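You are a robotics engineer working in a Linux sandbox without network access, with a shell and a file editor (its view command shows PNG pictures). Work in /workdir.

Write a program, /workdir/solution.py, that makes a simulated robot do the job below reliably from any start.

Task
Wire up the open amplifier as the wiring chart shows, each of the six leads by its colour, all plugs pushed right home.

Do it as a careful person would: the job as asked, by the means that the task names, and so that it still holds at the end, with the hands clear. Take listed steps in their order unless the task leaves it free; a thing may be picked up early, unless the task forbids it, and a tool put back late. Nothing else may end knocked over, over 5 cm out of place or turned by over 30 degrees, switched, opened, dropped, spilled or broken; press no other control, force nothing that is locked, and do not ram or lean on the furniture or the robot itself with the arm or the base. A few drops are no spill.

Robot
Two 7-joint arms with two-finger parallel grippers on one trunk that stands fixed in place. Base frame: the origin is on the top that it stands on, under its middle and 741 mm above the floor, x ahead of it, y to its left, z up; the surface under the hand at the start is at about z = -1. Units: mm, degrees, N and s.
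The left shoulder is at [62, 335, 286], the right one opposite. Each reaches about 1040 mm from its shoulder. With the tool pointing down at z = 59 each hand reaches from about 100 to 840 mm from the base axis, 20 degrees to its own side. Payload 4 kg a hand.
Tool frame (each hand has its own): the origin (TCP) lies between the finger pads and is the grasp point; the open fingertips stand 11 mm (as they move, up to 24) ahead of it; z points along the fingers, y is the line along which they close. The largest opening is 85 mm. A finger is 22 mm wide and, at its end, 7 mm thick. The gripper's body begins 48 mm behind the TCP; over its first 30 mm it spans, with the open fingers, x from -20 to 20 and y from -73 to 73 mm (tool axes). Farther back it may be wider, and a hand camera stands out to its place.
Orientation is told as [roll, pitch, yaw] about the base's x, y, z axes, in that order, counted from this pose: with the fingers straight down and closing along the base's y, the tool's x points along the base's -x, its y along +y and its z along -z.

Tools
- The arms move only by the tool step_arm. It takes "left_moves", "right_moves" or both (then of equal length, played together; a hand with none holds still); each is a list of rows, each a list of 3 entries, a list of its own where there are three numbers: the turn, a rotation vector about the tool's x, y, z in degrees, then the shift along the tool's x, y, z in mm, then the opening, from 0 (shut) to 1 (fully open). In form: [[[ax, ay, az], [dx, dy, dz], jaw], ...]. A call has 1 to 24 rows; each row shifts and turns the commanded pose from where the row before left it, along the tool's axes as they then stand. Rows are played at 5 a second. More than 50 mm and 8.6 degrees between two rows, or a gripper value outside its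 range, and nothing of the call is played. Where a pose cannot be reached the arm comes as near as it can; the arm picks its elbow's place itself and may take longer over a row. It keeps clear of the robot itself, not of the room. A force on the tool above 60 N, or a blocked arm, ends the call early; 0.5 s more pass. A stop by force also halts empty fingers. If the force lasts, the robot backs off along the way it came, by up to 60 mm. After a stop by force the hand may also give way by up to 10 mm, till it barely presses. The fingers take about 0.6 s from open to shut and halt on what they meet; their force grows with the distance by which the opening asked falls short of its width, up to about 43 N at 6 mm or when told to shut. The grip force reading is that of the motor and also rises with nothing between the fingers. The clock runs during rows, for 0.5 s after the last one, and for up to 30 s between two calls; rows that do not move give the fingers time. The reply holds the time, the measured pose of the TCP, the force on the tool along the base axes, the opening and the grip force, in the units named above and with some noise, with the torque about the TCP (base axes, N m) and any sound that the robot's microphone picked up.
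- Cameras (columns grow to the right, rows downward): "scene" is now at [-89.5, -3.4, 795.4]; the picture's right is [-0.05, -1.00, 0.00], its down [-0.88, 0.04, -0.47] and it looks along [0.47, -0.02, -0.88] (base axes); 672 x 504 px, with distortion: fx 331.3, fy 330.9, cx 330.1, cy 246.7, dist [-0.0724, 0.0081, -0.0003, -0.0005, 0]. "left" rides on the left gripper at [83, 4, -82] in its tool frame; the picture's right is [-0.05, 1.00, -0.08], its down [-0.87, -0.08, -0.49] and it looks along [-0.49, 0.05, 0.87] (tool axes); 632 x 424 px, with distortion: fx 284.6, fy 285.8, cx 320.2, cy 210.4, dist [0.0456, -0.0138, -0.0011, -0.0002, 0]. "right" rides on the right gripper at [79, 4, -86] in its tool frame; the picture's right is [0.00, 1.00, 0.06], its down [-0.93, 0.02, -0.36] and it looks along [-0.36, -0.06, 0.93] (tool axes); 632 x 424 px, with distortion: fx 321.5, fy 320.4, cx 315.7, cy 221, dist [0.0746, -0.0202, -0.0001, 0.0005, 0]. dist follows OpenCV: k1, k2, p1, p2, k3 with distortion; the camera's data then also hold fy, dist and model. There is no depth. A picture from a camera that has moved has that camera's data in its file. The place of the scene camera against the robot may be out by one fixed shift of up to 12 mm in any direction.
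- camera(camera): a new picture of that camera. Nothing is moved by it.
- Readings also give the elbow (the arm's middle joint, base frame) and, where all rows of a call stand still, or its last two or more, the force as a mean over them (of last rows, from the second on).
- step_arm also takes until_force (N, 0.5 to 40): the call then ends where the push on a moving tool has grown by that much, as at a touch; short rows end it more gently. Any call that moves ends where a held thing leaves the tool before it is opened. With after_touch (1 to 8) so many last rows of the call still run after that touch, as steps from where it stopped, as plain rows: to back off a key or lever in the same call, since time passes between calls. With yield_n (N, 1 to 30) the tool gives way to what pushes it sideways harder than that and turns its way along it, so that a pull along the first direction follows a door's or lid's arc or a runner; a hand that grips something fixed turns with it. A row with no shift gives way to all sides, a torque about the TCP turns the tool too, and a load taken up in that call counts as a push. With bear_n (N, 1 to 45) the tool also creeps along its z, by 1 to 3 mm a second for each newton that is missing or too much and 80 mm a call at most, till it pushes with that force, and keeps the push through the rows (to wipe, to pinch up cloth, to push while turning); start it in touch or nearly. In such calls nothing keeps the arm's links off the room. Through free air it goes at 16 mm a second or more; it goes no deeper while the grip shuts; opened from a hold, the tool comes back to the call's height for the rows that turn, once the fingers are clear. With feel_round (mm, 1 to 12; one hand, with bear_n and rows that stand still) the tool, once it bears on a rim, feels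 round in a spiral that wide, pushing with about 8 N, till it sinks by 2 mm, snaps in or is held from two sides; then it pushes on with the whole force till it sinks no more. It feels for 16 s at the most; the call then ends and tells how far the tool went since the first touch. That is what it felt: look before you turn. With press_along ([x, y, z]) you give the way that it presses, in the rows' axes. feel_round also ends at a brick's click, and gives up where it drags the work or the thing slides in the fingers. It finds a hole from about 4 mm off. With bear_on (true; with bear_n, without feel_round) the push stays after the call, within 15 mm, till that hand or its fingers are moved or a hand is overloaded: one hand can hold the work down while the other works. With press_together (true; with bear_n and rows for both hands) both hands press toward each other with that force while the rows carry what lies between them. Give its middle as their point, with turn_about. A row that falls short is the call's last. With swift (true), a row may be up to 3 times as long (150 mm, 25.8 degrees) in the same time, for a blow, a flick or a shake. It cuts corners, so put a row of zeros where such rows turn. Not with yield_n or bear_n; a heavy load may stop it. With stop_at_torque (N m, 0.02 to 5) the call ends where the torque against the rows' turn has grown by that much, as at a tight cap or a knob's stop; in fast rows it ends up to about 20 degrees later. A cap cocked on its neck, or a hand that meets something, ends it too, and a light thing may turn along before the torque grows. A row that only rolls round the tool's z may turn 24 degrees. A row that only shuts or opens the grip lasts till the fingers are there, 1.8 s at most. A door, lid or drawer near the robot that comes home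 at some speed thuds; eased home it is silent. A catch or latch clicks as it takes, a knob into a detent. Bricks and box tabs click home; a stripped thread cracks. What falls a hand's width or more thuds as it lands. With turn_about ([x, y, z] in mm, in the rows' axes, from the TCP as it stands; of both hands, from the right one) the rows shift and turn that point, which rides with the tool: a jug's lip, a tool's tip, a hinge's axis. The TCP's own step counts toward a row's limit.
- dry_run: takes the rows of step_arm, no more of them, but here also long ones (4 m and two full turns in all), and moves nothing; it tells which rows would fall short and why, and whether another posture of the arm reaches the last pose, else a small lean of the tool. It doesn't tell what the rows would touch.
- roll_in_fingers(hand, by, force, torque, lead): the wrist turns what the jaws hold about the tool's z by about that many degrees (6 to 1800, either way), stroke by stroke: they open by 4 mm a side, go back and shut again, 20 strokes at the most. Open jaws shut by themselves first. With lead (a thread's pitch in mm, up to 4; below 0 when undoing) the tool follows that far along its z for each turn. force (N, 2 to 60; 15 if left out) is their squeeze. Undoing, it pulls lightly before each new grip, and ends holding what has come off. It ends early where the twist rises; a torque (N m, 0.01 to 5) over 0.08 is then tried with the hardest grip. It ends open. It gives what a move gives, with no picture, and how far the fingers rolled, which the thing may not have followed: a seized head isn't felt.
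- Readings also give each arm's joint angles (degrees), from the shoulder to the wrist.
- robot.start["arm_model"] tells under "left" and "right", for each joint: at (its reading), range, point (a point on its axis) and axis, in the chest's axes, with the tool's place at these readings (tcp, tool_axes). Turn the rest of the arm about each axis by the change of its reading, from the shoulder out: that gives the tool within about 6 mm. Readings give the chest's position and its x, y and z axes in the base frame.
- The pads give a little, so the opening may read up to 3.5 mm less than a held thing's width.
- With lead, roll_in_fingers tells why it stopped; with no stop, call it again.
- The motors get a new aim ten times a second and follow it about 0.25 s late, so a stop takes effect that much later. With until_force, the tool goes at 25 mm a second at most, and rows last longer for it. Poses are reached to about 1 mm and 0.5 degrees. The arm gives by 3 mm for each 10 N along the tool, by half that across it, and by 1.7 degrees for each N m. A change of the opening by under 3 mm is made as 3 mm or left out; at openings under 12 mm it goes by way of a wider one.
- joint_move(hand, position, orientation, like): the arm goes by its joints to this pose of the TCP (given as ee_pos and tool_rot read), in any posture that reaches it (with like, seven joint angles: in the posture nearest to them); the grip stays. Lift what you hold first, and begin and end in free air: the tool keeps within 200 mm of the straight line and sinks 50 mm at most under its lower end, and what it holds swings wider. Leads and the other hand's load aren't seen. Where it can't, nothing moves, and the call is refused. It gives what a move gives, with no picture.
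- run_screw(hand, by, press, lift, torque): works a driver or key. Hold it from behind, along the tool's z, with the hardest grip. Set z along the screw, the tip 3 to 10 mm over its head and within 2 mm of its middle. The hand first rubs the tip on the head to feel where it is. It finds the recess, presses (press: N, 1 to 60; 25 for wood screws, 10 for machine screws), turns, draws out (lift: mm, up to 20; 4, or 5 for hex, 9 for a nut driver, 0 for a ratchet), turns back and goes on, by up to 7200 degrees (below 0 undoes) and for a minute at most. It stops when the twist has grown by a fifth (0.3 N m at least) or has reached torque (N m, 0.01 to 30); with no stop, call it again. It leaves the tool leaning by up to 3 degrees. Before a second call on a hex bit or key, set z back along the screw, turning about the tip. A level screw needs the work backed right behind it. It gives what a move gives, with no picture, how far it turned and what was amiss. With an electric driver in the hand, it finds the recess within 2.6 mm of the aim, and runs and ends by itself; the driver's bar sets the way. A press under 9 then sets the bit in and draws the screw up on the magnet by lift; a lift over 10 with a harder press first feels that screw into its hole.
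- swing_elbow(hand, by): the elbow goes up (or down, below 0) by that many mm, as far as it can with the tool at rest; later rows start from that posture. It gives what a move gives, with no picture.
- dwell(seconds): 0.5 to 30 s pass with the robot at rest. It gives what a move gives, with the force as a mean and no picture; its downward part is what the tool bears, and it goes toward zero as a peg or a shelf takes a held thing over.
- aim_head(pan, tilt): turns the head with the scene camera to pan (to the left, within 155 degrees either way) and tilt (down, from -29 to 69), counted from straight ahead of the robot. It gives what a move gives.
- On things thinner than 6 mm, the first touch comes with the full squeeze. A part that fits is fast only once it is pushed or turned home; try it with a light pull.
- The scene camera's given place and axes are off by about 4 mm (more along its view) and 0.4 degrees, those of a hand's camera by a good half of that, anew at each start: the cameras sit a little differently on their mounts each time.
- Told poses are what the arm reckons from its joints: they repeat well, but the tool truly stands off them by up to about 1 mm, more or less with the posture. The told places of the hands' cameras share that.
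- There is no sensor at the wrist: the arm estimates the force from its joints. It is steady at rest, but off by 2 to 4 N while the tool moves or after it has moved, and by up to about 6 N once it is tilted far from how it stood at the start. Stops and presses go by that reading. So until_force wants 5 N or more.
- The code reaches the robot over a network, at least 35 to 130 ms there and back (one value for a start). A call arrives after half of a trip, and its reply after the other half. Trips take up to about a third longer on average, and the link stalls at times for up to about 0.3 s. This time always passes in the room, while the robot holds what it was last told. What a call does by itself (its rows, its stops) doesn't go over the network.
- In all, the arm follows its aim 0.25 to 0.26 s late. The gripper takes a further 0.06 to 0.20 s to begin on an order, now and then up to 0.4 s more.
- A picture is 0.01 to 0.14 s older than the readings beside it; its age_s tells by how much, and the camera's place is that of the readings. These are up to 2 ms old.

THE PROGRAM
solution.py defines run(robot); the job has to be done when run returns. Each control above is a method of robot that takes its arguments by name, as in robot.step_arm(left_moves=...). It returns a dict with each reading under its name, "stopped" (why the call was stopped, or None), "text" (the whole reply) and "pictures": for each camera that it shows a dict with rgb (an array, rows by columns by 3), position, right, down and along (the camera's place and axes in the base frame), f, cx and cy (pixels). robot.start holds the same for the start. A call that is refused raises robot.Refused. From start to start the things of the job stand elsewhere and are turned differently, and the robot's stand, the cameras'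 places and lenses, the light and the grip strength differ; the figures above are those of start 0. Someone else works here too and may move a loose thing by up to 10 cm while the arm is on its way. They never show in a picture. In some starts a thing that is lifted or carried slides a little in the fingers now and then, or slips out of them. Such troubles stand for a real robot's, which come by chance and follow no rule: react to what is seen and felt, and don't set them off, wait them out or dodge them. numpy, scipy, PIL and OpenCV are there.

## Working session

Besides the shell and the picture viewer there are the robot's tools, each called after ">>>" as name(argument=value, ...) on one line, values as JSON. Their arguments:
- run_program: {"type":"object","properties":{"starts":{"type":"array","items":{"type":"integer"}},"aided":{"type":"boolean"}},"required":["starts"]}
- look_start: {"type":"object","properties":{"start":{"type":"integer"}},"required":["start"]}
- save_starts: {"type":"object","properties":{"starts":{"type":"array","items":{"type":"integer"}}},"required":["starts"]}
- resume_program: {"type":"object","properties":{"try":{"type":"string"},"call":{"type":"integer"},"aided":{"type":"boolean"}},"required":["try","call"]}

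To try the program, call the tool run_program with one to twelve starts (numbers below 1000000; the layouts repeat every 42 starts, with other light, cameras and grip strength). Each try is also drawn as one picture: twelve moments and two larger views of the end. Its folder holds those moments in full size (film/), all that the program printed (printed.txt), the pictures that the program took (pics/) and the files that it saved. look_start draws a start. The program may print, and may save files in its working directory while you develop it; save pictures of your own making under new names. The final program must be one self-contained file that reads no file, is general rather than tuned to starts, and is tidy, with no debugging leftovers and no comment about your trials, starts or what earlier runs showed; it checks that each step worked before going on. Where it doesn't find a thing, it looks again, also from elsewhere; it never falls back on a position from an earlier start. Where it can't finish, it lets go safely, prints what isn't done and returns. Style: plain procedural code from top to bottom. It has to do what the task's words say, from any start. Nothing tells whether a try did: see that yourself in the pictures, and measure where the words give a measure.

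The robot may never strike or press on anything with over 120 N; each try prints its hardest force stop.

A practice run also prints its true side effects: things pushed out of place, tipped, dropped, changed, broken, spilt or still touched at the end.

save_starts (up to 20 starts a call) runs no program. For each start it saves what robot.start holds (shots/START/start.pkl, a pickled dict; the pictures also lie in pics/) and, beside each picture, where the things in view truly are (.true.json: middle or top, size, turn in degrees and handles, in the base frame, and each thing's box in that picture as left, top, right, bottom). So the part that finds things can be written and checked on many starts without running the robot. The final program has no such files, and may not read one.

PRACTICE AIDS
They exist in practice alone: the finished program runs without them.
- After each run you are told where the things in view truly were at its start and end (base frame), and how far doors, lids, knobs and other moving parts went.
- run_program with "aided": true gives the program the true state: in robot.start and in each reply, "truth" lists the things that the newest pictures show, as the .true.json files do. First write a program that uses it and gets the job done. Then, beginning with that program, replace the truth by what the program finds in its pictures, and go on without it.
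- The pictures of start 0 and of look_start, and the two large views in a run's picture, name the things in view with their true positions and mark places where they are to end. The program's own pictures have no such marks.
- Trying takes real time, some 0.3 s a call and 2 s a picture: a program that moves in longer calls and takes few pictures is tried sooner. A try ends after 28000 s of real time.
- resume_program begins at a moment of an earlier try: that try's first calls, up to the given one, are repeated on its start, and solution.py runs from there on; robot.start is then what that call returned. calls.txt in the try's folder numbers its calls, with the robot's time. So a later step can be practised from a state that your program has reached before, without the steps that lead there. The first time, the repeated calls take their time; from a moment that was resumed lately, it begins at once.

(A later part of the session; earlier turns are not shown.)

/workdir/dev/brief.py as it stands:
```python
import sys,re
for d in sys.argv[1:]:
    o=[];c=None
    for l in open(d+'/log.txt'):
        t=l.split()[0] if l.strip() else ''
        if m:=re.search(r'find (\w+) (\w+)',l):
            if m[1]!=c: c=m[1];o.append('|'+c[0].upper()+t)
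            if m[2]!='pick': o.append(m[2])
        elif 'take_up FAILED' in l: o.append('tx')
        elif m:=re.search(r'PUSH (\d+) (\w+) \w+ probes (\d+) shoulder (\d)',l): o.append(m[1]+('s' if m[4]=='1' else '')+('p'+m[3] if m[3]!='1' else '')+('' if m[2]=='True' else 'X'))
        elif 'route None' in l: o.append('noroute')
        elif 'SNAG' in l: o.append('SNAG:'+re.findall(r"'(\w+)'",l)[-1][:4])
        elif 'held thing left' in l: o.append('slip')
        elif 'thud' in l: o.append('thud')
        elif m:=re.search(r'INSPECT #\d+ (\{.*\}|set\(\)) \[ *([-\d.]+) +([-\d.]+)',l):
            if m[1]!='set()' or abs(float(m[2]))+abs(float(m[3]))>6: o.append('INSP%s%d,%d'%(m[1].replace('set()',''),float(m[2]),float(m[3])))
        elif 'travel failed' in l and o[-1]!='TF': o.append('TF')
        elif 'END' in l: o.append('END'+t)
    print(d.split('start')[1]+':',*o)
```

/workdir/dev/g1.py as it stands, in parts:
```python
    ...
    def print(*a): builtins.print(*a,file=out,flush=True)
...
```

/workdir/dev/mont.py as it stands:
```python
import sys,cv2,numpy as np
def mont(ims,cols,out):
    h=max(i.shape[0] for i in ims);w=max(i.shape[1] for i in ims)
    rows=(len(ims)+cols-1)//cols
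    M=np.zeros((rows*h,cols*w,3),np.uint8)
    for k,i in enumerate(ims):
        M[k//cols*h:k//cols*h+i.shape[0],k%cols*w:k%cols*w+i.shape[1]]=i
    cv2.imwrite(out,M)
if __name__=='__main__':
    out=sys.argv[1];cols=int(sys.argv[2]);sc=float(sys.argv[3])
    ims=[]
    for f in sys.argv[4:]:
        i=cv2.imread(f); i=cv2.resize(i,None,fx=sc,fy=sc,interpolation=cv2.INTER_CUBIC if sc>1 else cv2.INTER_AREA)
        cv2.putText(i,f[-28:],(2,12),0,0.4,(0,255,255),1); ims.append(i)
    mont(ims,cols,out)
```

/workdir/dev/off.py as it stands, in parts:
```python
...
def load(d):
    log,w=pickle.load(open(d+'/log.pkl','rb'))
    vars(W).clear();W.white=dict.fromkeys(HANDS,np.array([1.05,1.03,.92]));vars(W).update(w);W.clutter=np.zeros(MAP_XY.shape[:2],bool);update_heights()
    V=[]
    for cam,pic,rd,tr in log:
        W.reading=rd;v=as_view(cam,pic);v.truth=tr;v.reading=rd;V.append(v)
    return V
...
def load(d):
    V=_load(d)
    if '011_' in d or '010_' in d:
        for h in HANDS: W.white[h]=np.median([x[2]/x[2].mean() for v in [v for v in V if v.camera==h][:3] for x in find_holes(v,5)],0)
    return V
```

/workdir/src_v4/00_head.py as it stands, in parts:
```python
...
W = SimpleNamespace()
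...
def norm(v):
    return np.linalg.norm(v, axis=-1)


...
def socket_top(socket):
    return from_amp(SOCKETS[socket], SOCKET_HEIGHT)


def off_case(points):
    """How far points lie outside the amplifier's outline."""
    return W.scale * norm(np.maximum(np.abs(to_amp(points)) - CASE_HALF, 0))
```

```bash
cd /workdir && cat dev/dbg.py dev/mk.sh dev/flow.sh dev/sub.py dev/pics.py; ls runs | tail -15; python dev/brief.py runs/026*
```

```text
# ---- debug wrappers
import pickle,time,traceback
_out=open('log.txt','w');_t0=time.time();_log=[];_truth={}
np.set_printoptions(precision=1,suppress=True,linewidth=220)
def say(*a): print('%5.0f %4.0f'%(W.reading['time'],time.time()-_t0),*[round(float(x),2) if isinstance(x,(float,np.floating)) else x for x in a],file=_out,flush=True)
def wrap(name,after):
    f=globals()[name]
    def g(*a,**k):
        r=f(*a,**k);after(r,*a,**k);return r
    globals()[name]=g
class Counted:
    def __init__(s,r): s.r=r;s.n=0
    def __getattr__(s,k):
        f=getattr(s.r,k)
        if k in('start','Refused'): return f
        def g(**kw):
            s.n+=1
            try: r=f(**kw)
            except s.r.Refused as e: say('  REFUSED',k,e);raise
            if k=='dry_run' and 'fall short' in r['text']: say('  dry',r['text'][:170])
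            elif k!='dry_run' and k!='camera' and (r['stopped'] and 'until_force' not in kw or 'out of reach' in r['text']): say('  STOP',k,r['stopped'] or r['text'][-200:])
            if k=='step_arm' and kw.get('until_force')==SNAG_FORCE and r['stopped']: say('   felt',[r[h+'_contact_force'] for h in HANDS if h+'_moves' in kw])
            for so in list(getattr(W,'seated',[]))[:1]:
                a=[np.array(t['centre']) for t in r.get('truth') or [] if t['name']==W.seated[so]+' plug' and t.get('tilt',90)<15]
                if a and min(norm(x-_truth.get('amp',x)) for x in a)<40 or len(a)==2 or _truth.get('so')!=so and a:
                    if _truth.get('so')!=so: _truth.update(so=so,amp=min(a,key=lambda x:norm(x-socket_top(so))))
                    a=min(a,key=lambda x:norm(x-_truth['amp']))
                    if norm(a-_truth['amp'])>3.2: say('  AMP MOVED',a-_truth['amp'],k,[f.name for f in traceback.extract_stack()[-9:-2] if f.name not in('g','<genexpr>')],'call',s.n);_truth['amp']=a
            if r.get('heard'): say('  heard',r['heard'])
            return r
        return g
def take(camera):
    r=W.robot.camera(camera=camera);pic=r['pictures'][camera]
    _log.append((camera,pic,{k:v for k,v in W.reading.items() if k not in('pictures','truth')},r.get('truth')))
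    _truth['now']=r.get('truth') or [];_truth['n']=W.robot.n
    return as_view(camera,pic)
def tr(colour): return [(t['centre'],t.get('tilt')) for t in _truth.get('now',[]) if t['name']==colour+' plug']
def hd(a): return int(np.degrees(np.arctan2(a[1],a[0])))
def pl(p): return '%s h%d t%d s%.2f'%(middle_of(p).round(),hd(p.axis),-np.degrees(np.arcsin(p.axis[2])),p.score)
def now(c): return [(t['centre'],t.get('tilt')) for t in W.reading.get('truth',[]) if t['name']==c+' plug']
def near(p): return min(now(_truth['c']),key=lambda t:norm(t[0]-p),default=None)
wrap('study_bench',lambda r:say('study',r,W.amp_middle,np.degrees(W.amp_yaw),W.bench,'%.3f'%W.scale,[W.camera_fix[h][:3] for h in HANDS],{c:sum(p.colour==c for p in W.plugs) for c in TINTS}))
_ns=next_step
def next_step(c):
    _truth.update(c=c);r=_ns(c)
    say('find',c,r and r.kind,'#%d'%(len(_log)-1),[pl(p) for p in loose_plugs(c)],tr(c));return r
wrap('best_drag',lambda r,c,o:say('  DRAG',r and (r.hand,r.point,r.pull,r.cost)))
wrap('drag_lead',lambda r,c,d:say('  dragged',now(c),'call',W.robot.n))
wrap('gap_under_plug',lambda r,v,c,t:(say('    GAP #%d'%(len(_log)-1),r,near(t),near(t) and near(t)[0][2]-t[2]),_gaps.append((len(_log)-1,t,_truth['c']))))
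_gaps=[]
wrap('feel_along',lambda r,h,ps:r<len(ps) and say('  SNAG',[f.name for f in traceback.extract_stack()[-4:-2]],r,len(ps),force_on(h),measured_pose(h)[0],W.reading['stopped'],'call',W.robot.n))
wrap('best_pick',lambda r,c,o:say('  pick',r and (r.hand,pl(r.plug),'lean %d gap %d cost %.1f onward %.1f sock %d'%(r.lean,r.gap,r.cost,r.onward[0].cost,r.onward[0].socket))))
wrap('best_pull',lambda r,c:say('  PULL',r and (r.hand,r.socket,r.lean,r.cost)))
wrap('best_move',lambda r,c,o:say('  move',r and (r.hand,pl(r.plug),'back %d lean %d flip %d cost %.1f'%(r.back,r.lean,r.flip,r.cost),r.onward[0][0])))
wrap('refine_plug',lambda r,v,p,s=5:s==6 and say('    refine #%d'%(len(_log)-1),r and ((r.face-p.face)[:2],hd(r.axis)-hd(p.axis))))
def _tu(r,pick):
    h=pick.hand;p,R=measured_pose(h);_truth['tip']=tip_height(p,R);_truth['lean']=pick.lean
    say('  take_up',r if r is not None else 'FAILED','back',pick.back,'gap',W.reading[h+'_finger_gap'],W.reading[h+'_grasp_force'],'tip z',tip_height(p,R),near(p),'call',W.robot.n)
wrap('take_up',_tu)
wrap('travel',lambda r,h,q,*a:r or say('  travel failed',h,joints(h),q))
wrap('go_to',lambda r,h,p,R:r or say('  go_to failed',h,p))
wrap('stand_aside',lambda r,h,*a:say('  STAND ASIDE',measured_pose(h)[0]))
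wrap('take_standing',lambda r,h,*a:say('  take_standing',r,W.reading[h+'_finger_gap']))
wrap('pull_out',lambda r,h:say('  pull_out',r,W.reading[h+'_finger_gap']))
wrap('go_and_look',lambda r,h,t,*a:r or say('  no view',h,t))
wrap('plan_delivery',lambda o,h,f,os:say('  route',o and 'sock %d side %d way %s %s %.1f rank %d/%d'%(o.socket,hd(o.side),o.landing is not None and (hd(o.landing),int(norm(o.landing))),o.q.round(),o.cost,[x is o for x in os].index(True),len(os))))
wrap('sight_socket',lambda r,ss,s:say('    sight #%d'%(len(_log)-1),r-socket_top(s),[x[0] for x in ss[-1][1]]) or _truth.update(top=r))
_ia=inspect_amp
def inspect_amp():
    a=dict(W.seated);m=W.amp_middle;_ia()
    if a!=W.seated or m is not W.amp_middle: say('INSPECT #%d'%(len(_log)-1),set(a)-set(W.seated),W.amp_middle-m)
_ph=push_home
def rel(e,R): return np.array([e@unit(-R[:,2]*[1,1,0]),e@R[:,1],e[2]])
def push_home(hand,c,face,o):
    socket,R=o.socket,o.R
    _truth['face']=face;_truth['first']=None;_truth['k']=0;_truth['sh']=0;r=_ph(hand,c,face,o);_truth.pop('face');t=near(socket_top(socket));f=_truth['first']
    say('  PUSH',socket,r,hand,'probes',_truth['k'],'shoulder',_truth['sh'],'lean',o.lean,'tip',_truth.get('tip'),'err',f and t and (rel(np.array(f[0])-t[0],R),f[1],t[1]),'call',W.robot.n);return r
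def where(h):
    p,R=measured_pose(h);return rel(p+R@_truth['face']-_truth['top'],R),W.reading[h+'_contact_force'][2],near(p)
def _cd(r,h,p,R,rises):
    if 'face' in _truth and rises[-1]<0:
        _truth['k']+=1;say('    probe',*where(h))
        if _truth['first'] is None: _truth['first']=near(p)
wrap('come_down',_cd)
def _sh(r,h,by,*a,**k): _truth['peak']=max(_truth.get('peak',0),W.reading[h+'_contact_force'][2])
wrap('shift',_sh)
wrap('touch_down',lambda r,h,m:(say('    touch',m,*where(h)),_truth.update(peak=0,sh=_truth['sh']+(m==14))))
_wi=press;_truth['tr']=[]
def press(h,most,*a):
    r=_wi(h,most,*a);say('    bear',most,r,*where(h),'|',' '.join(_truth['tr']));_truth['tr']=[];return r
def _bo(r,h,spot,f):
    w=where(h);_truth['tr'].append('%.1f,%.1f,%d,%s%s'%(w[0][0],w[0][2],r,w[2] and w[2][1],'!'*('snap' in W.sounds)))
wrap('bear_on',_bo)
_run=run
def run(robot):
    try: _run(Counted(robot));say('END',W.seated)
    except Exception: traceback.print_exc(file=_out);_out.flush();raise
    finally: W.gaps=_gaps;pickle.dump((_log,{k:v for k,v in vars(W).items() if k not in('robot','heights','loops','reading','clutter','plugs')}),open('log.pkl','wb'))
cd /workdir; cat src/*.py dev/dbg.py > solution.py; python -m py_compile solution.py && date
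grep -v "refine\|sight\|touch\|probe\b\|bear\|heard snap\|take_standing True\|pull_out True\|heard pop$\|  pick \|  move None" runs/$1/log.txt | awk -v a=$2 -v b=$3 '$1>=a && $1<=b' | cut -c1-6,12- | sed -e 's/np.float64//g; s/\.0\b//g; s/  */ /g; s/array//g; s/ err .*call/ call/; s/ back [0-9.]* gap.* tip z/ tip/; s/\. / /g; s/\.\]/]/g;s/, /,/g' | cut -c1-${4:-150}
def sub(f,a,b):
    s=open(f).read();assert s.count(a)==1,(f,a,s.count(a));open(f,'w').write(s.replace(a,b))
def redef(f,name,b):
    import re
    s=open(f).read();m=re.search(r'^def %s\(.*?(?=^\n\n|\Z)'%name,s,re.S|re.M);assert m,name
    open(f,'w').write(s[:m.start()]+b.lstrip('\n')+s[m.end():] if b else s[:m.start()-2]+s[m.end():])
import sys,pickle,cv2,numpy as np
sys.path.insert(0,'dev')
from mont import mont
log,w=pickle.load(open('runs/'+sys.argv[1]+'/log.pkl','rb'));sc=float(sys.argv[2]);ims=[]
for n in sys.argv[3:]:
    i=cv2.resize(np.asarray(log[int(n)][1]['rgb'],np.uint8)[...,::-1],None,fx=sc,fy=sc,interpolation=cv2.INTER_AREA);cv2.putText(i,n,(2,14),0,0.5,(0,255,255),1);ims.append(i)
mont(ims,min(len(ims),int(2.01/sc)),'/tmp/m.png')
024_start42
025_start84
025_start92
026_start54
026_start55
026_start56
026_start57
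026_start58
026_start59
026_start60
026_start61
026_start89
026_start90
026_start92
026_start95
54: |Y90 8s 7s |R341 4s 9sX 9s |G748 2s 3 |B985 10 5 |W1181 0s pull 0s move move noroute 1p0X move move move move |P1810 11s 6s |W1999 move tx move noroute move tx move noroute move noroute move noroute noroute move move noroute move noroute move move noroute move END2917
55: |Y143 move tx move 7 8 |R429 move 4s 9s |G694 tx tx tx tx move tx tx move tx tx move tx move tx |B1143 move 10p3 5 TF |W1410 0 1 |P1590 11 6s |G1785 drag 2sp3X 2s move 3 END2228
56: |Y108 7 8sp2 |R308 4 9 |G482 2s 3sX 3s |B803 5 10sX move move move move move move move move |W1404 0sX 0s move move move 1s |P1898 11 6 |B2075 move move move move tx move move move 10s END2477
57: |Y112 move 7 8 |R388 4 pull 4 9 |G691 move 3s 2s |B963 5s move tx pull 10s TF tx 5 |W1446 move 1s TF tx TF noroute SNAG:deli move move 0 |P1948 11sp2 move thud move 6 END2239
58: |Y106 move 7sp2 pull 7sX 7 move move move move move move |R742 move tx move tx move move tx move move move move tx move 4 |G1266 2 move 3 |B1491 10 5sp4 |W1699 move 1s 0s |P1982 11 6sp2 |Y2182 move move move move move move move move move move |R2551 9s |Y2643 move move move move move move move move move tx move END3017
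59: |Y112 7 tx move move move move move move move move |R550 move 4s 9p11X move 9s |G1023 move 2 3 |B1264 5 10 |W1464 move 1s 0 |P1711 11 6s |Y1915 move move move move move move move move move move move 8s END2453
60: |Y86 move 7s pull 7sp2 move tx move tx move 8 |R533 move 4s 9 |G791 3 2 |B988 5s 10 |W1216 0 1s |P1411 11 6s END1600
61: |Y109 move tx move 7sp2 move tx move tx move tx move tx move tx pull 7 8 |R687 move 4 9 |G912 3 move 2s |B1159 5 10sX move 10s |W1570 move tx move drag move 0s SNAG:deli move 1s |P2036 slip 11sX thud 11sp2X 6sp2 11p11X move 11s SNAG:with SNAG:with SNAG:with SNAG:with SNAG:with thud END2701
89: |Y108 move 7 8sX 8s |R471 move 4s 9 |G693 2 3 |B866 5s 10s |W1105 move 0s 1 |P1328 move 11 6 END1545
90: |Y112 move move tx tx move tx drag move tx drag move tx move tx move tx |R500 4 9sX 9sX pull 4s pull 4 move pull 4 9sX pull 4sp3 9s |G1435 2 pull 3 move 2s |B1772 5s 10s |W1996 0 noroute 1s |P2212 tx 11 move move 6s |Y2561 move 7 move 8 END2809
92: |Y92 8 tx 7 |R280 4s move 9s |G575 slip 2s 3s |B833 5 slip 10sp2X move 10sp2 |W1251 1s 0s |P1451 6sp2X 6p2 move 11sp2 END1862
95: |Y93 7 8sp3 |R301 4s 9s |G516 move 3 2 |B765 5sp3 10 |W986 0s 1 |P1176 6p11X move 11s 6p3 END1564
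```

```bash
cd /workdir && sh dev/flow.sh 026_start59 190 560 170; echo; sh dev/flow.sh 026_start56 900 1250 170
```

```text
 199 find yellow pick #23 ['[352 175 6] h121 t13 s1.80'] [([369,33,51],0),([351,177,4],77)]
 218 take_up FAILED tip 92.1 ([349,174,4],79) call 91
 241 move ('right','[350 173 5] h127 t10 s1.80','back 12 lean 25 flip 1 cost 9.4',([291.8,183 ,26.8]))
 241 find yellow move #28 ['[350 173 5] h127 t10 s1.80'] [([369,33,51],0),([349,174,4],79)]
 258 take_up [ 6.5 0 26.2] tip 4.66 ([349,174,4],80) call 116
 282 move ('right','[321 145 3] h148 t0 s1.80','back 12 lean 0 flip 1 cost 6.9',([281.5,180.1,23.5]))
 282 find yellow move #31 ['[321 145 3] h148 t0 s1.80'] [([369,33,51],0),([320,146,2],90)]
 296 take_up [12.9 -0 17.2] tip 0.12 ([320,146,2],90) call 138
 320 move ('right','[301 159 3] h143 t0 s1.80','back 12 lean -25 flip 1 cost 6.2',([311.5,198.2,24.4]))
 320 find yellow move #34 ['[301 159 3] h143 t0 s1.80'] [([369,33,51],0),([300,160,2],90)]
 332 take_up [15.4 -0 14.5] tip 0.2 ([300,160,2],90) call 159
 355 move ('right','[323 179 3] h132 t0 s1.80','back 12 lean 0 flip 1 cost 5.4',([287.1,191.2,23.1]))
 355 find yellow move #37 ['[323 179 3] h132 t0 s1.80'] [([369,33,51],0),([322,180,2],90)]
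 367 take_up [12.3 -0 17.1] tip 0.02 ([322,180,2],90) call 179
 390 move ('right','[308 166 3] h139 t0 s1.80','back 12 lean 0 flip 1 cost 5.5',([322.6,201 ,22.3]))
 390 find yellow move #40 ['[308 166 3] h139 t0 s1.80'] [([369,33,51],0),([308,167,2],90)]
 401 take_up [12.2 -0 16.4] tip -0.6 ([308,167,2],90) call 200
 421 move ('right','[330 185 3] h128 t0 s1.80','back 12 lean 0 flip 1 cost 5.1',([294.8,174.7,23.7]))
 421 find yellow move #43 ['[330 185 3] h128 t0 s1.80'] [([369,33,51],0),([330,186,2],90)]
 432 take_up [12.6 -0 17.3] tip 0.24 ([330,186,2],90) call 220
 456 move ('right','[301 168 3] h139 t0 s1.79','back 12 lean 0 flip -1 cost 5.5',([315.8,202.8,22.2]))
 456 find yellow move #46 ['[301 168 3] h139 t0 s1.79'] [([369,33,51],0),([301,169,2],90)]
 477 take_up [-12.3 -0 16.3] tip -0.76 ([301,169,2],90) call 241
 501 move ('left','[326 183 3] h129 t0 s1.80','back 12 lean 25 flip 1 cost 7.1',([293.4,191.9,26.1]))
 501 find yellow move #50 ['[326 183 3] h129 t0 s1.80'] [([369,33,51],0),([326,184,2],90)]
 524 take_up [ 7.9 0 25 ] tip -0.1 ([325,183,2],90) call 265
 550 move ('right','[114 -84 3] h33 t0 s1.76','back 12 lean -25 flip 1 cost 12.3',([195.1,171.5,23.4]))
 550 find red move #53 ['[143 -80 3] h85 t0 s1.80','[114 -84 3] h33 t0 s1.76'] [([116,-82,2],90),([145,-78,2],90)]

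 902 GAP #68 -0.4 ([275,-113,58],1) 12.36
 902 PUSH 5 True left probes 1 shoulder 0 lean 55 tip 1.35 call 501
 930 find blue pick #71 ['[ 121 -107 7] h-150 t5 s1.80'] [([120,-108,6],85),([275,-113,58],1)]
 955 take_up [10.6 0 32.4] tip 4.04 ([120,-108,6],85) call 527
 955 route sock 10 side -80 way False [ -8 49 0 123 -68 58 -9] 0 rank 0/5
 1022 PUSH 10 False right probes 1 shoulder 1 lean 35 tip 4.04 call 590
 1067 move ('left','[ 123 -107 5] h-179 t0 s1.80','back 12 lean 0 flip 1 cost 8.5',([ 233.8,-283.1,24.2]))
 1067 find blue move #78 ['[ 123 -107 5] h-179 t0 s1.80'] [([122,-108,5],90),([275,-113,58],0)]
 1097 take_up [13.5 -0 18.3] tip 1.62 ([122,-107,5],90) call 623
 1124 move ('left','[ 232 -257 5] h-105 t0 s1.80','back 12 lean 0 flip 1 cost 7.3',([ 251.6,-272.3,25 ]))
 1124 find blue move #81 ['[ 232 -257 5] h-105 t0 s1.80'] [([232,-258,5],90),([275,-113,58],0)]
 1135 take_up [13.3 0 18.4] tip 1.66 ([232,-259,5],90) call 643
 1155 move ('left','[ 253 -269 5] h-101 t0 s1.80','back 12 lean 25 flip 1 cost 6.9',([ 301.4,-279.3,27.1]))
 1155 find blue move #84 ['[ 253 -269 5] h-101 t0 s1.80'] [([253,-270,5],90),([275,-113,58],0)]
 1169 take_up [ 7.8 0 26.4] tip 1.57 ([252,-270,5],90) call 664
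 1189 move ('left','[ 297 -265 5] h-81 t0 s1.80','back 12 lean 25 flip 1 cost 7',([ 374.8,-254.2,29.7]))
 1189 find blue move #87 ['[ 297 -265 5] h-81 t0 s1.80'] [([298,-266,5],90),([275,-113,58],0)]
 1201 take_up [ 7.9 0 26.4] tip 1.47 ([298,-266,5],90) call 684
 1222 move ('right','[ 354 -234 5] h-53 t0 s1.80','back 12 lean -25 flip 1 cost 6',([ 389.4,-255.5,27 ]))
 1222 find blue move #90 ['[ 354 -234 5] h-53 t0 s1.80'] [([355,-235,5],90),([275,-113,58],0)]
```

```bash
cd /workdir && for r in "59 260 500" "56 1100 1400" "58 400 742" "54 1999 2400"; do set -- $r; grep "  pick \|  move \|PULL\|route\|dry" runs/026_start$1/log.txt | awk -v a=$2 -v b=$3 '$1>=a && $1<=b' | cut -c1-6,12-140 | head -14; echo; done
```

```text
  282   pick None
  282   move ('right', '[321. 145.   3.] h148 t0 s1.80', 'back 12 lean 0 flip 1 cost 6.9', array([281.5, 180.1,  23.5]))
  320   pick None
  320   move ('right', '[301. 159.   3.] h143 t0 s1.80', 'back 12 lean -25 flip 1 cost 6.2', array([311.5, 198.2,  24.4]))
  355   pick None
  355   move ('right', '[323. 179.   3.] h132 t0 s1.80', 'back 12 lean 0 flip 1 cost 5.4', array([287.1, 191.2,  23.1]))
  390   pick None
  390   move ('right', '[308. 166.   3.] h139 t0 s1.80', 'back 12 lean 0 flip 1 cost 5.5', array([322.6, 201. ,  22.3]))
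  421   pick None
  421   move ('right', '[330. 185.   3.] h128 t0 s1.80', 'back 12 lean 0 flip 1 cost 5.1', array([294.8, 174.7,  23.7]))
  456   pick None
  456   move ('right', '[301. 168.   3.] h139 t0 s1.79', 'back 12 lean 0 flip -1 cost 5.5', array([315.8, 202.8,  22.2]))

 1124   pick ('right', '[ 232. -257.    5.] h-105 t0 s1.80', 'lean 35 gap 22 cost 8.0 onward 2.0 sock 10')
 1124   move ('left', '[ 232. -257.    5.] h-105 t0 s1.80', 'back 12 lean 0 flip 1 cost 7.3', array([ 251.6, -272.3,   25. ]))
 1155   pick ('right', '[ 253. -269.    5.] h-101 t0 s1.80', 'lean 35 gap 22 cost 7.3 onward 2.0 sock 10')
 1155   move ('left', '[ 253. -269.    5.] h-101 t0 s1.80', 'back 12 lean 25 flip 1 cost 6.9', array([ 301.4, -279.3,   27.1]))
 1189   pick ('right', '[ 297. -265.    5.] h-81 t0 s1.80', 'lean 35 gap 22 cost 7.7 onward 2.0 sock 10')
 1189   move ('left', '[ 297. -265.    5.] h-81 t0 s1.80', 'back 12 lean 25 flip 1 cost 7.0', array([ 374.8, -254.2,   29.7]))
 1222   pick None
 1222   move ('right', '[ 354. -234.    5.] h-53 t0 s1.80', 'back 12 lean -25 flip 1 cost 6.0', array([ 389.4, -255.5,   27. ]))
 1277   pick None
 1277   move ('right', '[ 367. -227.    5.] h-49 t0 s1.80', 'back 12 lean -25 flip 1 cost 6.4', array([ 377. , -271.2,   26.9]))
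 1315   pick None
 1315   move ('right', '[ 357. -241.    5.] h-59 t0 s1.80', 'back 12 lean -25 flip 1 cost 5.9', array([ 390.5, -262.9,   27. ]))
 1354   pick None
 1354   move ('right', '[ 369. -234.    5.] h-53 t0 s1.80', 'back 12 lean -25 flip 1 cost 6.4', array([ 379.2, -255.6,   27. ]))

  414   pick ('left', '[402. 252.   4.] h-89 t0 s1.80', 'lean 45 gap 21 cost 5.1 onward 3.4 sock 7')
  444   route sock 7 side -130 way (96, 181) [ 69.  48.   0. 105.  44.  62.  27.] 3.4 rank 0/3
  512   pick None
  512   move ('left', '[392. 235.   4.] h40 t0 s1.80', 'back 12 lean -25 flip 1 cost 5.2', array([457.3, 227.7,  25.3]))
  549   pick None
  549   move ('left', '[454. 220.   4.] h37 t0 s1.80', 'back 12 lean 0 flip 1 cost 5.4', array([416. , 232.1,  24.3]))
  583   pick None
  583   move ('left', '[413. 228.   4.] h57 t0 s1.80', 'back 12 lean -25 flip -1 cost 5.5', array([451. , 224. ,  25.2]))
  630   pick None
  630   move ('left', '[444. 215.   4.] h53 t0 s1.80', 'back 12 lean -25 flip 1 cost 5.3', array([407.1, 233.8,  25.3]))
  669   pick None
  669   move ('left', '[403. 226.   4.] h61 t0 s1.79', 'back 12 lean 0 flip 1 cost 5.4', array([459.7, 218.7,  24.7]))
  704   pick None
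  704   move ('left', '[457. 215.   4.] h51 t0 s1.80', 'back 12 lean 0 flip 1 cost 5.5', array([416. , 229.7,  24.4]))

 1999   pick None
 1999   move ('left', '[241. 499.   6.] h44 t0 s1.73', 'back 12 lean -45 flip 1 cost 16.9', array([218.9, 539.4,  25.2]))
 2020   pick None
 2020   move ('left', '[243. 500.   6.] h45 t0 s1.73', 'back 39 lean -25 flip 1 cost 17.0', array([256.6, 536.3,  26.7]))
 2062   pick ('right', '[254. 536.   6.] h70 t0 s1.78', 'lean 35 gap 22 cost 12.4 onward 9.0 sock 1')
 2083   route None
 2097   pick ('right', '[254. 536.   6.] h70 t0 s1.78', 'lean 35 gap 22 cost 17.4 onward 9.0 sock 1')
 2108   pick ('right', '[256. 536.   6.] h70 t0 s1.73', 'lean 35 gap 22 cost 17.5 onward 9.0 sock 1')
 2108   move ('left', '[256. 536.   6.] h70 t0 s1.73', 'back 12 lean -45 flip 1 cost 16.5', array([181.3, 556.3,  25.2]))
 2142   pick ('right', '[255. 536.   6.] h70 t0 s1.77', 'lean 35 gap 22 cost 17.5 onward 9.0 sock 1')
 2142   move ('left', '[255. 536.   6.] h70 t0 s1.77', 'back 39 lean -25 flip 1 cost 17.1', array([221.4, 527.6,  26.7]))
 2181   pick ('right', '[218. 537.   6.] h86 t0 s1.78', 'lean 40 gap 22 cost 11.6 onward 8.2 sock 1')
 2198   route None
 2216   pick ('right', '[218. 537.   6.] h86 t0 s1.78', 'lean 50 gap 22 cost 15.7 onward 6.9 sock 1')
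```

```bash
cd /workdir && cat dev/off.py dev/t21.py; cat > dev/t24.py <<'E'
import sys,re,glob
exec(open('dev/off.py').read())
rows=[]
for d in sys.argv[1:]:
    try: V=load(d)
    except Exception as e: print(d,e);continue
    last={}
    seated={}
    for l in open(d+'/log.txt'):
        m=re.search(r'PUSH (\d+) True',l)
        if m: seated[cur]=int(m.group(1));last[cur]='land'
        m=re.search(r"find (\w+) (\w+) #\d+ \['\[\s*(-?\d+)\.\s+(-?\d+)\.\s+(-?\d+)\.\] h(-?\d+) t(-?\d+)",l)
        if m:
            cur=m.group(1)
            if cur in seated:
                xy=np.array([float(m.group(3)),float(m.group(4))])
                span=xy-socket_top(seated[cur])[:2]
                rows.append((last.get(cur),off_case(xy),int(m.group(7)),norm(span)/W.scale,(float(m.group(6))-np.degrees(np.arctan2(span[1],span[0]))+180)%360-180))
            last[cur]=m.group(2)
for kind in('land','move'):
    print(kind)
    for a,b in((0,20),(20,35),(35,50),(50,65),(65,80),(80,105),(105,300)):
        print(a,b,sorted(r[2] for r in rows if r[0]==kind and a<=r[1]<b))
print(np.percentile([r[3] for r in rows if r[0]=='land'],[5,25,50,75,95]),np.percentile([r[4] for r in rows if r[0]=='land'],[5,25,50,75,95]))
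E
python dev/t24.py runs/026*
```

```text
import pickle,glob,sys,time
sys.path.insert(0,'dev')
from mont import mont
exec(''.join(open(f).read() for f in sorted(glob.glob('src/*.py'))))
np.set_printoptions(precision=2,suppress=True,linewidth=200)
def load(d):
    log,w=pickle.load(open(d+'/log.pkl','rb'))
    vars(W).clear();W.white=dict.fromkeys(HANDS,np.array([1.05,1.03,.92]));vars(W).update(w);W.clutter=np.zeros(MAP_XY.shape[:2],bool);update_heights()
    V=[]
    for cam,pic,rd,tr in log:
        W.reading=rd;v=as_view(cam,pic);v.truth=tr;v.reading=rd;V.append(v)
    return V
_load=load
def load(d):
    V=_load(d)
    if '011_' in d or '010_' in d:
        for h in HANDS: W.white[h]=np.median([x[2]/x[2].mean() for v in [v for v in V if v.camera==h][:3] for x in find_holes(v,5)],0)
    return V
exec(open('dev/off.py').read())
import re
def hd(a): return int(round(np.degrees(np.arctan2(a[1],a[0]))))
def state(d,upto,skip=()):
    V=load(d)
    m=re.search(r'study True \[ *([-\d.]+) +([-\d.]+) *\] ([-\d.]+)',open(d+'/log.txt').read());W.amp_middle=np.array([float(m[1]),float(m[2])]);W.amp_yaw=np.radians(float(m[3]))
    W.seated={};W.plugs=[];W.ground[:]=UNSEEN;W.tried_sides=[];W.tried_landings=[];W.tried_grips=[];update_heights()
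    for i in upto: survey(V[i])
    update_heights();return V
def show(s): return s and (s.kind,s.hand,round(s.cost,1),getattr(s,'lean',None),middle_of(s.plug) if hasattr(s,'plug') else (s.point,s.pull))
if __name__=='__main__':
    V=state('runs/021_start42',[4,5,6,10,11,12])
    print({t['name'] for v in V for t in v.truth})
    print([(middle_of(p),p.score) for p in loose_plugs('red')])
    o=deliveries('red')
    for plug in loose_plugs('red'):
        m,a,on=rate_new_lies(plug,o);print(len(m),np.sort(on)[:5],W.heights[0][cells(np.linspace(middle_of(plug),middle_of(plug)+[100,0,0],11))])
    for c in TINTS:
        t=time.time();print(c,len(cord_stretches(c)[0]),show(best_drag(c,0)),round(time.time()-t))
    print(show(best_move('red',o)))
land
0 20 []
20 35 [-7, 0, 0, 11, 13, 31, 37]
35 50 [-7, 0, 4, 8, 9, 10, 26, 26, 29, 31, 37, 39]
50 65 [0, 0, 0, 0, 0, 0, 13, 15, 17, 18, 19, 19, 21, 21, 32]
65 80 [-11, 0, 0, 0, 3, 4, 8, 9, 10, 10, 12, 16, 20, 20, 25]
80 105 [0, 0, 0, 0, 0, 0, 0, 0, 0, 0, 0, 0, 0, 0, 3, 4, 6, 10, 10, 11, 15, 15, 19]
105 300 [0, 0, 0, 0, 0, 0, 4, 5, 8, 16]
move
0 20 []
20 35 [0, 0, 22]
35 50 [0, 0, 0, 0, 0, 0, 0, 3, 6, 7, 9, 9, 16, 25, 27]
50 65 [0, 0, 0, 0, 0, 0, 0, 0, 0, 0, 0, 0, 0, 0, 0, 0, 0, 0, 0, 0, 0, 0, 0, 0, 0, 0, 0, 0, 0, 0, 0, 0, 0, 0, 8, 8, 11, 24]
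65 80 [0, 0, 0, 0, 0, 0, 0, 0, 0, 0, 0, 0, 0, 0, 0, 0, 0, 0, 7, 14]
80 105 [0, 0, 0, 0, 0, 0, 0, 0, 0, 0, 0, 0, 0, 0, 0, 0, 11]
105 300 [0, 0, 0, 0, 0, 0, 0, 0, 0, 0, 0, 4, 7, 9]
[117.04 143.69 157.14 171.21 194.12] [-44.48 -16.91  12.57  30.57  51.13]
```

```bash
cd /workdir && grep -v "sight\|touch\|probe\b\|bear\|  move " runs/026_start55/log.txt | awk '$1>=690 && $1<=1000' | cut -c1-6,12-190 | sed -e 's/np.float64//g; s/\.0\b//g; s/  */ /g; s/array//g'; echo;  grep -v "sight\|touch\|probe\b\|bear\|  pick None" runs/026_start61/log.txt | awk '$1>=100 && $1<=480' | cut -c1-6,12-190 | sed -e 's/np.float64//g; s/\.0\b//g; s/  */ /g; s/array//g'
```

```text
 694 pick ('left', '[ 313. -260. 6.] h61 t32 s1.65', 'lean 50 gap 21 cost 9.5 onward 6.6 sock 3')
 694 find green pick #53 ['[ 332. -246. 0.] h75 t0 s1.77', '[ 313. -260. 6.] h61 t32 s1.65'] [([315, -260, 0], 90), ([332, -242, 0], 90)]
 711 refine #54 (([ 0.6, -2.4]), 1)
 724 take_up FAILED back 19.3 gap 20.8 0 tip z 103.92 ([315, -260, 0], 90) call 338
 729 pick ('left', '[ 313. -260. 6.] h61 t32 s1.65', 'lean 50 gap 21 cost 14.5 onward 6.6 sock 3')
 740 pick ('right', '[ 313. -261. 7.] h61 t51 s1.66', 'lean 50 gap 21 cost 8.8 onward 5.4 sock 2')
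 740 find green pick #57 ['[ 333. -247. 0.] h75 t0 s1.76', '[ 313. -261. 7.] h61 t51 s1.66'] [([315, -260, 0], 90), ([333, -243, 0], 90)]
 754 refine #58 (([3.2, 1.3]), -2)
 767 take_up FAILED back 19.3 gap 20.8 0 tip z 101.94 ([315, -260, 0], 90) call 360
 770 pick ('left', '[ 313. -261. 7.] h61 t51 s1.66', 'lean 65 gap 21 cost 10.8 onward 7.2 sock 2')
 787 pick ('left', '[ 313. -261. 7.] h60 t53 s1.66', 'lean 65 gap 21 cost 10.7 onward 7.2 sock 2')
 787 find green pick #61 ['[ 333. -247. 0.] h75 t0 s1.76', '[ 313. -261. 7.] h60 t53 s1.66'] [([315, -260, 0], 90), ([333, -243, 0], 90)]
 798 refine #62 (([ 2.5, -0.5]), 0)
 810 take_up FAILED back 19.3 gap 20.8 0.1 tip z 91.52 ([315, -260, 0], 90) call 381
 814 pick ('right', '[ 313. -261. 7.] h60 t53 s1.66', 'lean 55 gap 21 cost 13.9 onward 5 sock 2')
 832 pick ('right', '[ 314. -259. 7.] h59 t44 s1.69', 'lean 45 gap 21 cost 14.1 onward 5.7 sock 2')
 832 find green pick #65 ['[ 333. -246. 0.] h75 t0 s1.80', '[ 314. -259. 7.] h59 t44 s1.69'] [([315, -260, 0], 90), ([334, -243, 0], 90)]
 842 refine #66 (([ 1.3, -0.8]), 1)
 854 take_up FAILED back 19.3 gap 20.8 0 tip z 101.8 ([315, -260, 0], 90) call 403
 858 pick ('left', '[ 314. -259. 7.] h59 t44 s1.69', 'lean 55 gap 21 cost 14.3 onward 5.7 sock 3')
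 875 pick ('left', '[ 313. -261. 7.] h60 t58 s1.70', 'lean 65 gap 21 cost 17.2 onward 7.2 sock 2')
 875 find green move #69 ['[ 334. -247. 0.] h75 t0 s1.79', '[ 313. -261. 7.] h60 t58 s1.70'] [([315, -260, 0], 90), ([334, -243, 0], 90)]
 886 refine #70 (([7.1, 7.7]), -4)
 898 take_up FAILED back 39 gap 20.8 0 tip z 98.74 ([334, -243, 0], 90) call 424
 898 pick ('left', '[ 313. -261. 7.] h60 t58 s1.70', 'lean 65 gap 21 cost 17.2 onward 7.2 sock 2')
 909 pick ('left', '[ 313. -261. 7.] h60 t57 s1.67', 'lean 65 gap 21 cost 15.3 onward 7.2 sock 2')
 909 find green pick #72 ['[ 334. -247. 0.] h75 t0 s1.79', '[ 313. -261. 7.] h60 t57 s1.67'] [([315, -260, 0], 90), ([334, -243, 0], 90)]
 923 refine #73 (([2.5, 0.5]), 0)
 935 take_up FAILED back 19.3 gap 20.8 0.2 tip z 92.58 ([315, -260, 0], 90) call 441
 939 pick ('left', '[ 313. -261. 7.] h60 t57 s1.67', 'lean 65 gap 21 cost 20.3 onward 7.2 sock 2')
 949 pick ('left', '[ 313. -260. 7.] h61 t59 s1.69', 'lean 65 gap 21 cost 22.5 onward 7.2 sock 2')
 949 find green move #76 ['[ 334. -247. 0.] h75 t0 s1.79', '[ 313. -260. 7.] h61 t59 s1.69'] [([315, -260, 0], 90), ([334, -243, 0], 90)]
 977 refine #77 None
 977 take_up FAILED back 39 gap 20.8 0 tip z 83.36 ([334, -243, 0], 90) call 453
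 986 pick ('left', '[ 315. -259. 7.] h58 t44 s1.69', 'lean 55 gap 21 cost 16.3 onward 5.7 sock 3')
 986 find green pick #79 ['[ 334. -246. 0.] h75 t0 s1.79', '[ 315. -259. 7.] h58 t44 s1.69'] [([315, -260, 0], 90), ([334, -243, 0], 90)]

 109 move ('left', '[100. 131. 6.] h-47 t0 s1.80', 'back 12 lean -45 flip 1 cost 12.1', ([260. , 355.1, 25.1]))
 109 find yellow move #14 ['[ 67. 128. 6.] h-42 t0 s1.80', '[100. 131. 6.] h-47 t0 s1.80'] [([68, 127, 6], 90), ([101, 130, 6], 90)]
 120 REFUSED joint_move it found no way there; nothing moved
 133 refine #15 None
 133 take_up FAILED back 12.5 gap 22.4 0 tip z 59.32 ([101, 130, 6], 90) call 43
 148 move ('right', '[ 67. 128. 6.] h-42 t0 s1.80', 'back 12 lean 25 flip -1 cost 13.3', ([205.1, 316.6, 26.7]))
 148 find yellow move #17 ['[100. 131. 6.] h-47 t0 s1.80', '[ 67. 128. 6.] h-42 t0 s1.80'] [([68, 127, 6], 90), ([101, 130, 6], 90)]
 174 refine #18 (([ 0.5, -1.1]), 1)
 180 take_up [-7.2 0. 26. ] back 12.5 gap 13.1 34.9 tip z 1.17 ([68, 127, 6], 90) call 61
 221 pick ('right', '[226. 322. 6.] h142 t0 s1.80', 'lean 50 gap 22 cost 5 onward 3.8 sock 7')
 221 find yellow pick #21 ['[161. 200. 6.] h-158 t0 s1.80', '[226. 322. 6.] h142 t0 s1.80'] [([227, 322, 7], 85), ([160, 200, 6], 90)]
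 230 refine #22 (([ 1.2, -0.2]), -2)
 236 take_up [ 5.6 -0. 33.8] back 19.3 gap 13.1 34.6 tip z 0.47 ([227, 322, 7], 85) call 84
 236 route sock 7 side -140 way (119, 214) [ 68. 38. -0. 127. 139. 28. 15.] 3.8 rank 0/3
 319 heard snap
 327 GAP #25 0.2 ([354, 126, 56], 4) 11.5
 327 PUSH 7 True right probes 2 shoulder 1 lean 50 tip 0.47 err (([-1.4, 0.1, 8. ]), 4, 4) call 163
 346 move ('right', '[314. 255. 6.] h133 t0 s1.80', 'back 39 lean 0 flip 1 cost 9.7', ([271.8, 250.2, 33.4]))
 346 find yellow move #28 ['[314. 255. 6.] h133 t0 s1.80'] [([354, 126, 56], 3), ([313, 256, 6], 90)]
 352 refine #29 (([ 0.7, -0.7]), 0)
 365 take_up FAILED back 39 gap 22.1 0.1 tip z 108.7 ([313, 256, 6], 90) call 186
 373 move ('left', '[314. 255. 6.] h133 t0 s1.80', 'back 39 lean 0 flip 1 cost 13', ([408.7, 244.5, 35.5]))
 373 PULL ('right', 7, (50), (20.32248830555192))
 373 find yellow move #31 ['[314. 255. 6.] h133 t0 s1.80'] [([354, 126, 56], 3), ([313, 256, 6], 90)]
 388 refine #32 (([ 0.7, -0. ]), 0)
 399 take_up FAILED back 39 gap 22.1 0 tip z 90.32 ([314, 257, 6], 90) call 206
 406 move ('right', '[314. 256. 6.] h132 t0 s1.80', 'back 39 lean 0 flip 1 cost 14.8', ([266.4, 246.4, 33.1]))
 406 PULL ('right', 7, (50), (20.25762344068706))
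 406 find yellow move #34 ['[314. 256. 6.] h132 t0 s1.80'] [([354, 126, 56], 3), ([314, 257, 6], 90)]
 419 refine #35 (([ 0.9, -1.4]), 0)
 431 take_up FAILED back 39 gap 22.1 0 tip z 109.66 ([314, 257, 6], 90) call 225
 442 move ('left', '[314. 255. 6.] h132 t0 s1.80', 'back 39 lean 0 flip 1 cost 18', ([442.3, 228.8, 38.4]))
 442 PULL ('right', 7, (50), (20.273839656903274))
 442 find yellow move #38 ['[314. 255. 6.] h132 t0 s1.80'] [([354, 126, 56], 3), ([314, 257, 6], 90)]
 458 refine #39 (([ 0.6, -0.2]), 0)
 470 take_up FAILED back 39 gap 22.1 0 tip z 110.3 ([313, 257, 6], 90) call 247
```

```bash
cd /workdir && python dev/pics.py 026_start55 1.0 51 52 53 54; cp /tmp/m.png /tmp/a.png; python dev/pics.py 026_start61 1.0 27 28 29 32
```

```text
(no output)
```

View /tmp/a.png

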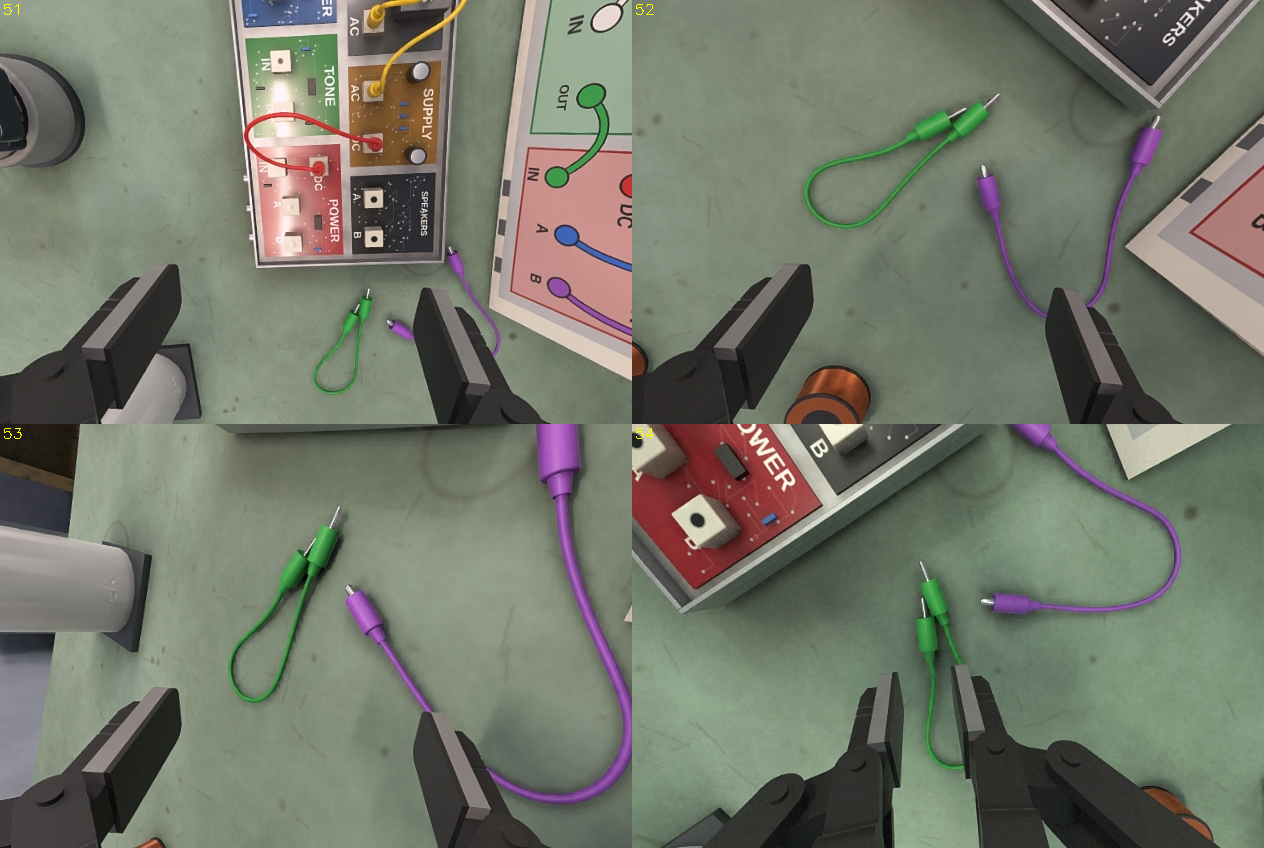

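View /tmp/m.png

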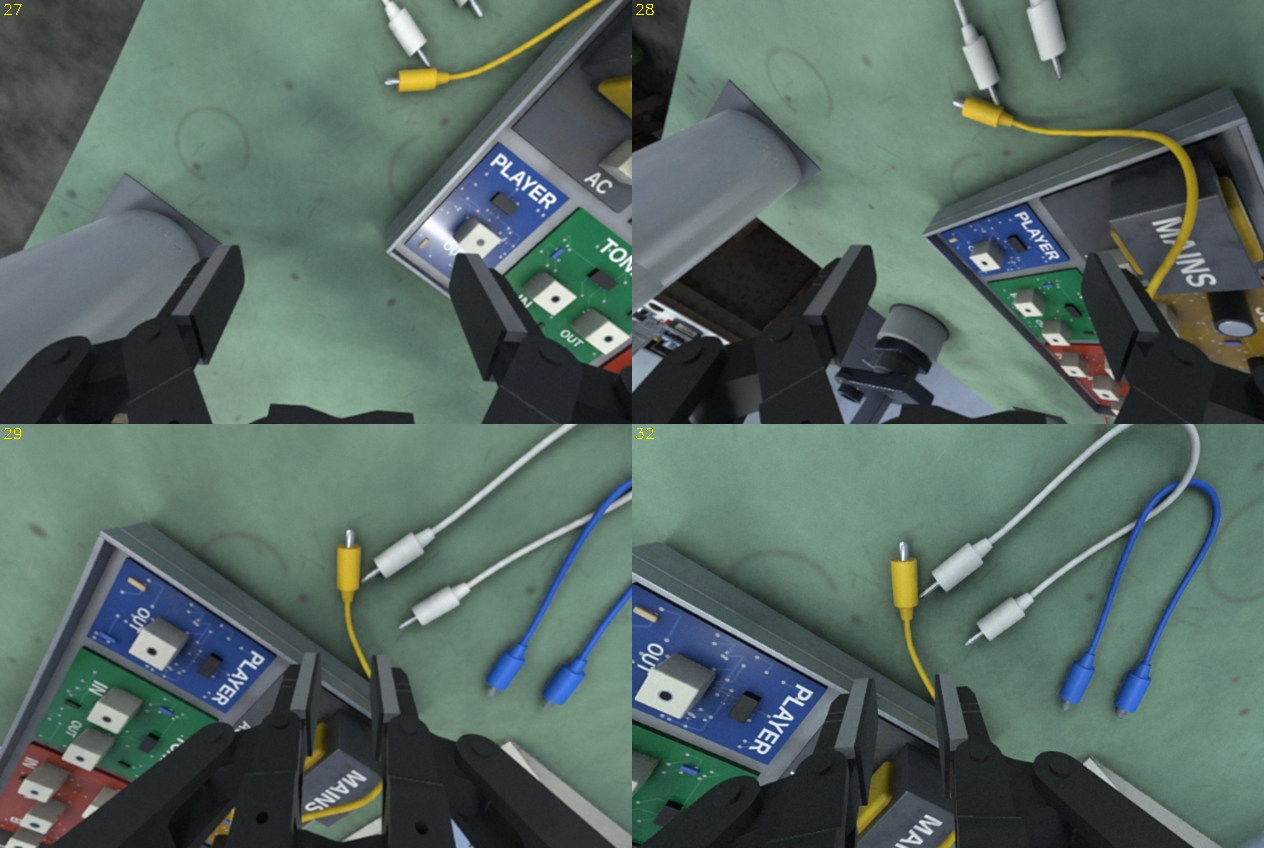

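```bash
cd /workdir && sed -n 176,187p runs/026_start61/calls.txt | cut -c1-260; grep -h "take_up.*back 39" runs/02[3-6]*/log.txt | cut -c12-90 | awk '{print $2,$(NF-8),$(NF-7),$(NF-6)}' | grep -c FAILED;  grep -h "take_up.*back 39" runs/02[3-6]*/log.txt | grep -v FAILED | cut -c12-100
```

```text
176 352.5 s camera
177 353.7 s step_arm
178 354.4 s step_arm
179 356.4 s step_arm
180 357.2 s step_arm
181 358.3 s step_arm
182 359.3 s step_arm
183 361.0 s step_arm
184 361.1 s dry_run
185 364.8 s step_arm
186 366.4 s joint_move
187 367.7 s step_arm
22
  take_up [41.9 -0.   1. ] back 39.0 gap 2.0 39.7 tip z -0.51 ([247.0, 502.0, 5.0], 90) c
  take_up [42.3  0.   0.9] back 39.0 gap 2.0 39.7 tip z -0.41 ([259.0, 538.0, 5.0], 90) c
  take_up [-29.5   0.   37.7] back 39.0 gap 2.3 26.7 tip z 1.99 ([147.0, 71.0, 0.0], 90) 
  take_up [-28.9  -0.   37.2] back 39.0 gap 2.3 26.2 tip z 1.59 ([461.0, 237.0, 0.0], 90)
  take_up [-39.    0.    1.9] back 39.0 gap 4.0 28.9 tip z -1.36 ([191.0, -231.0, 4.0], 9
  take_up [39.9  0.  16.9] back 39.0 gap 2.9 28.7 tip z -0.49 ([160.0, -162.0, 6.0], 93) 
  take_up [39.4  0.  15.3] back 39.0 gap 2.9 28.7 tip z -1.71 ([168.0, -236.0, 4.0], 91) 
  take_up [21.5 -0.  46.5] back 39.0 gap 2.9 29.2 tip z -0.14 ([211.0, -315.0, 3.0], 90) 
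  take_up [30.9 -0.  36.7] back 39.0 gap 2.3 23.8 tip z 0.54 ([133.0, -53.0, 4.0], 94) ca
  take_up [-41.1  -0.    6. ] back 39.0 gap 2.0 28.1 tip z 3.1 ([369.0, 159.0, 2.0], 90) 
  take_up [30.1 -0.  34.6] back 39.0 gap 2.5 29.9 tip z 4.16 ([411.0, 303.0, -2.0], 88) c
  take_up [-40.4  -0.   18.4] back 39.0 gap 2.6 34.9 tip z 1.42 ([365.0, 260.0, 11.0], 96
  take_up [33.8 -0.  36.2] back 39.0 gap 2.0 38.2 tip z 3.05 None call 740
```

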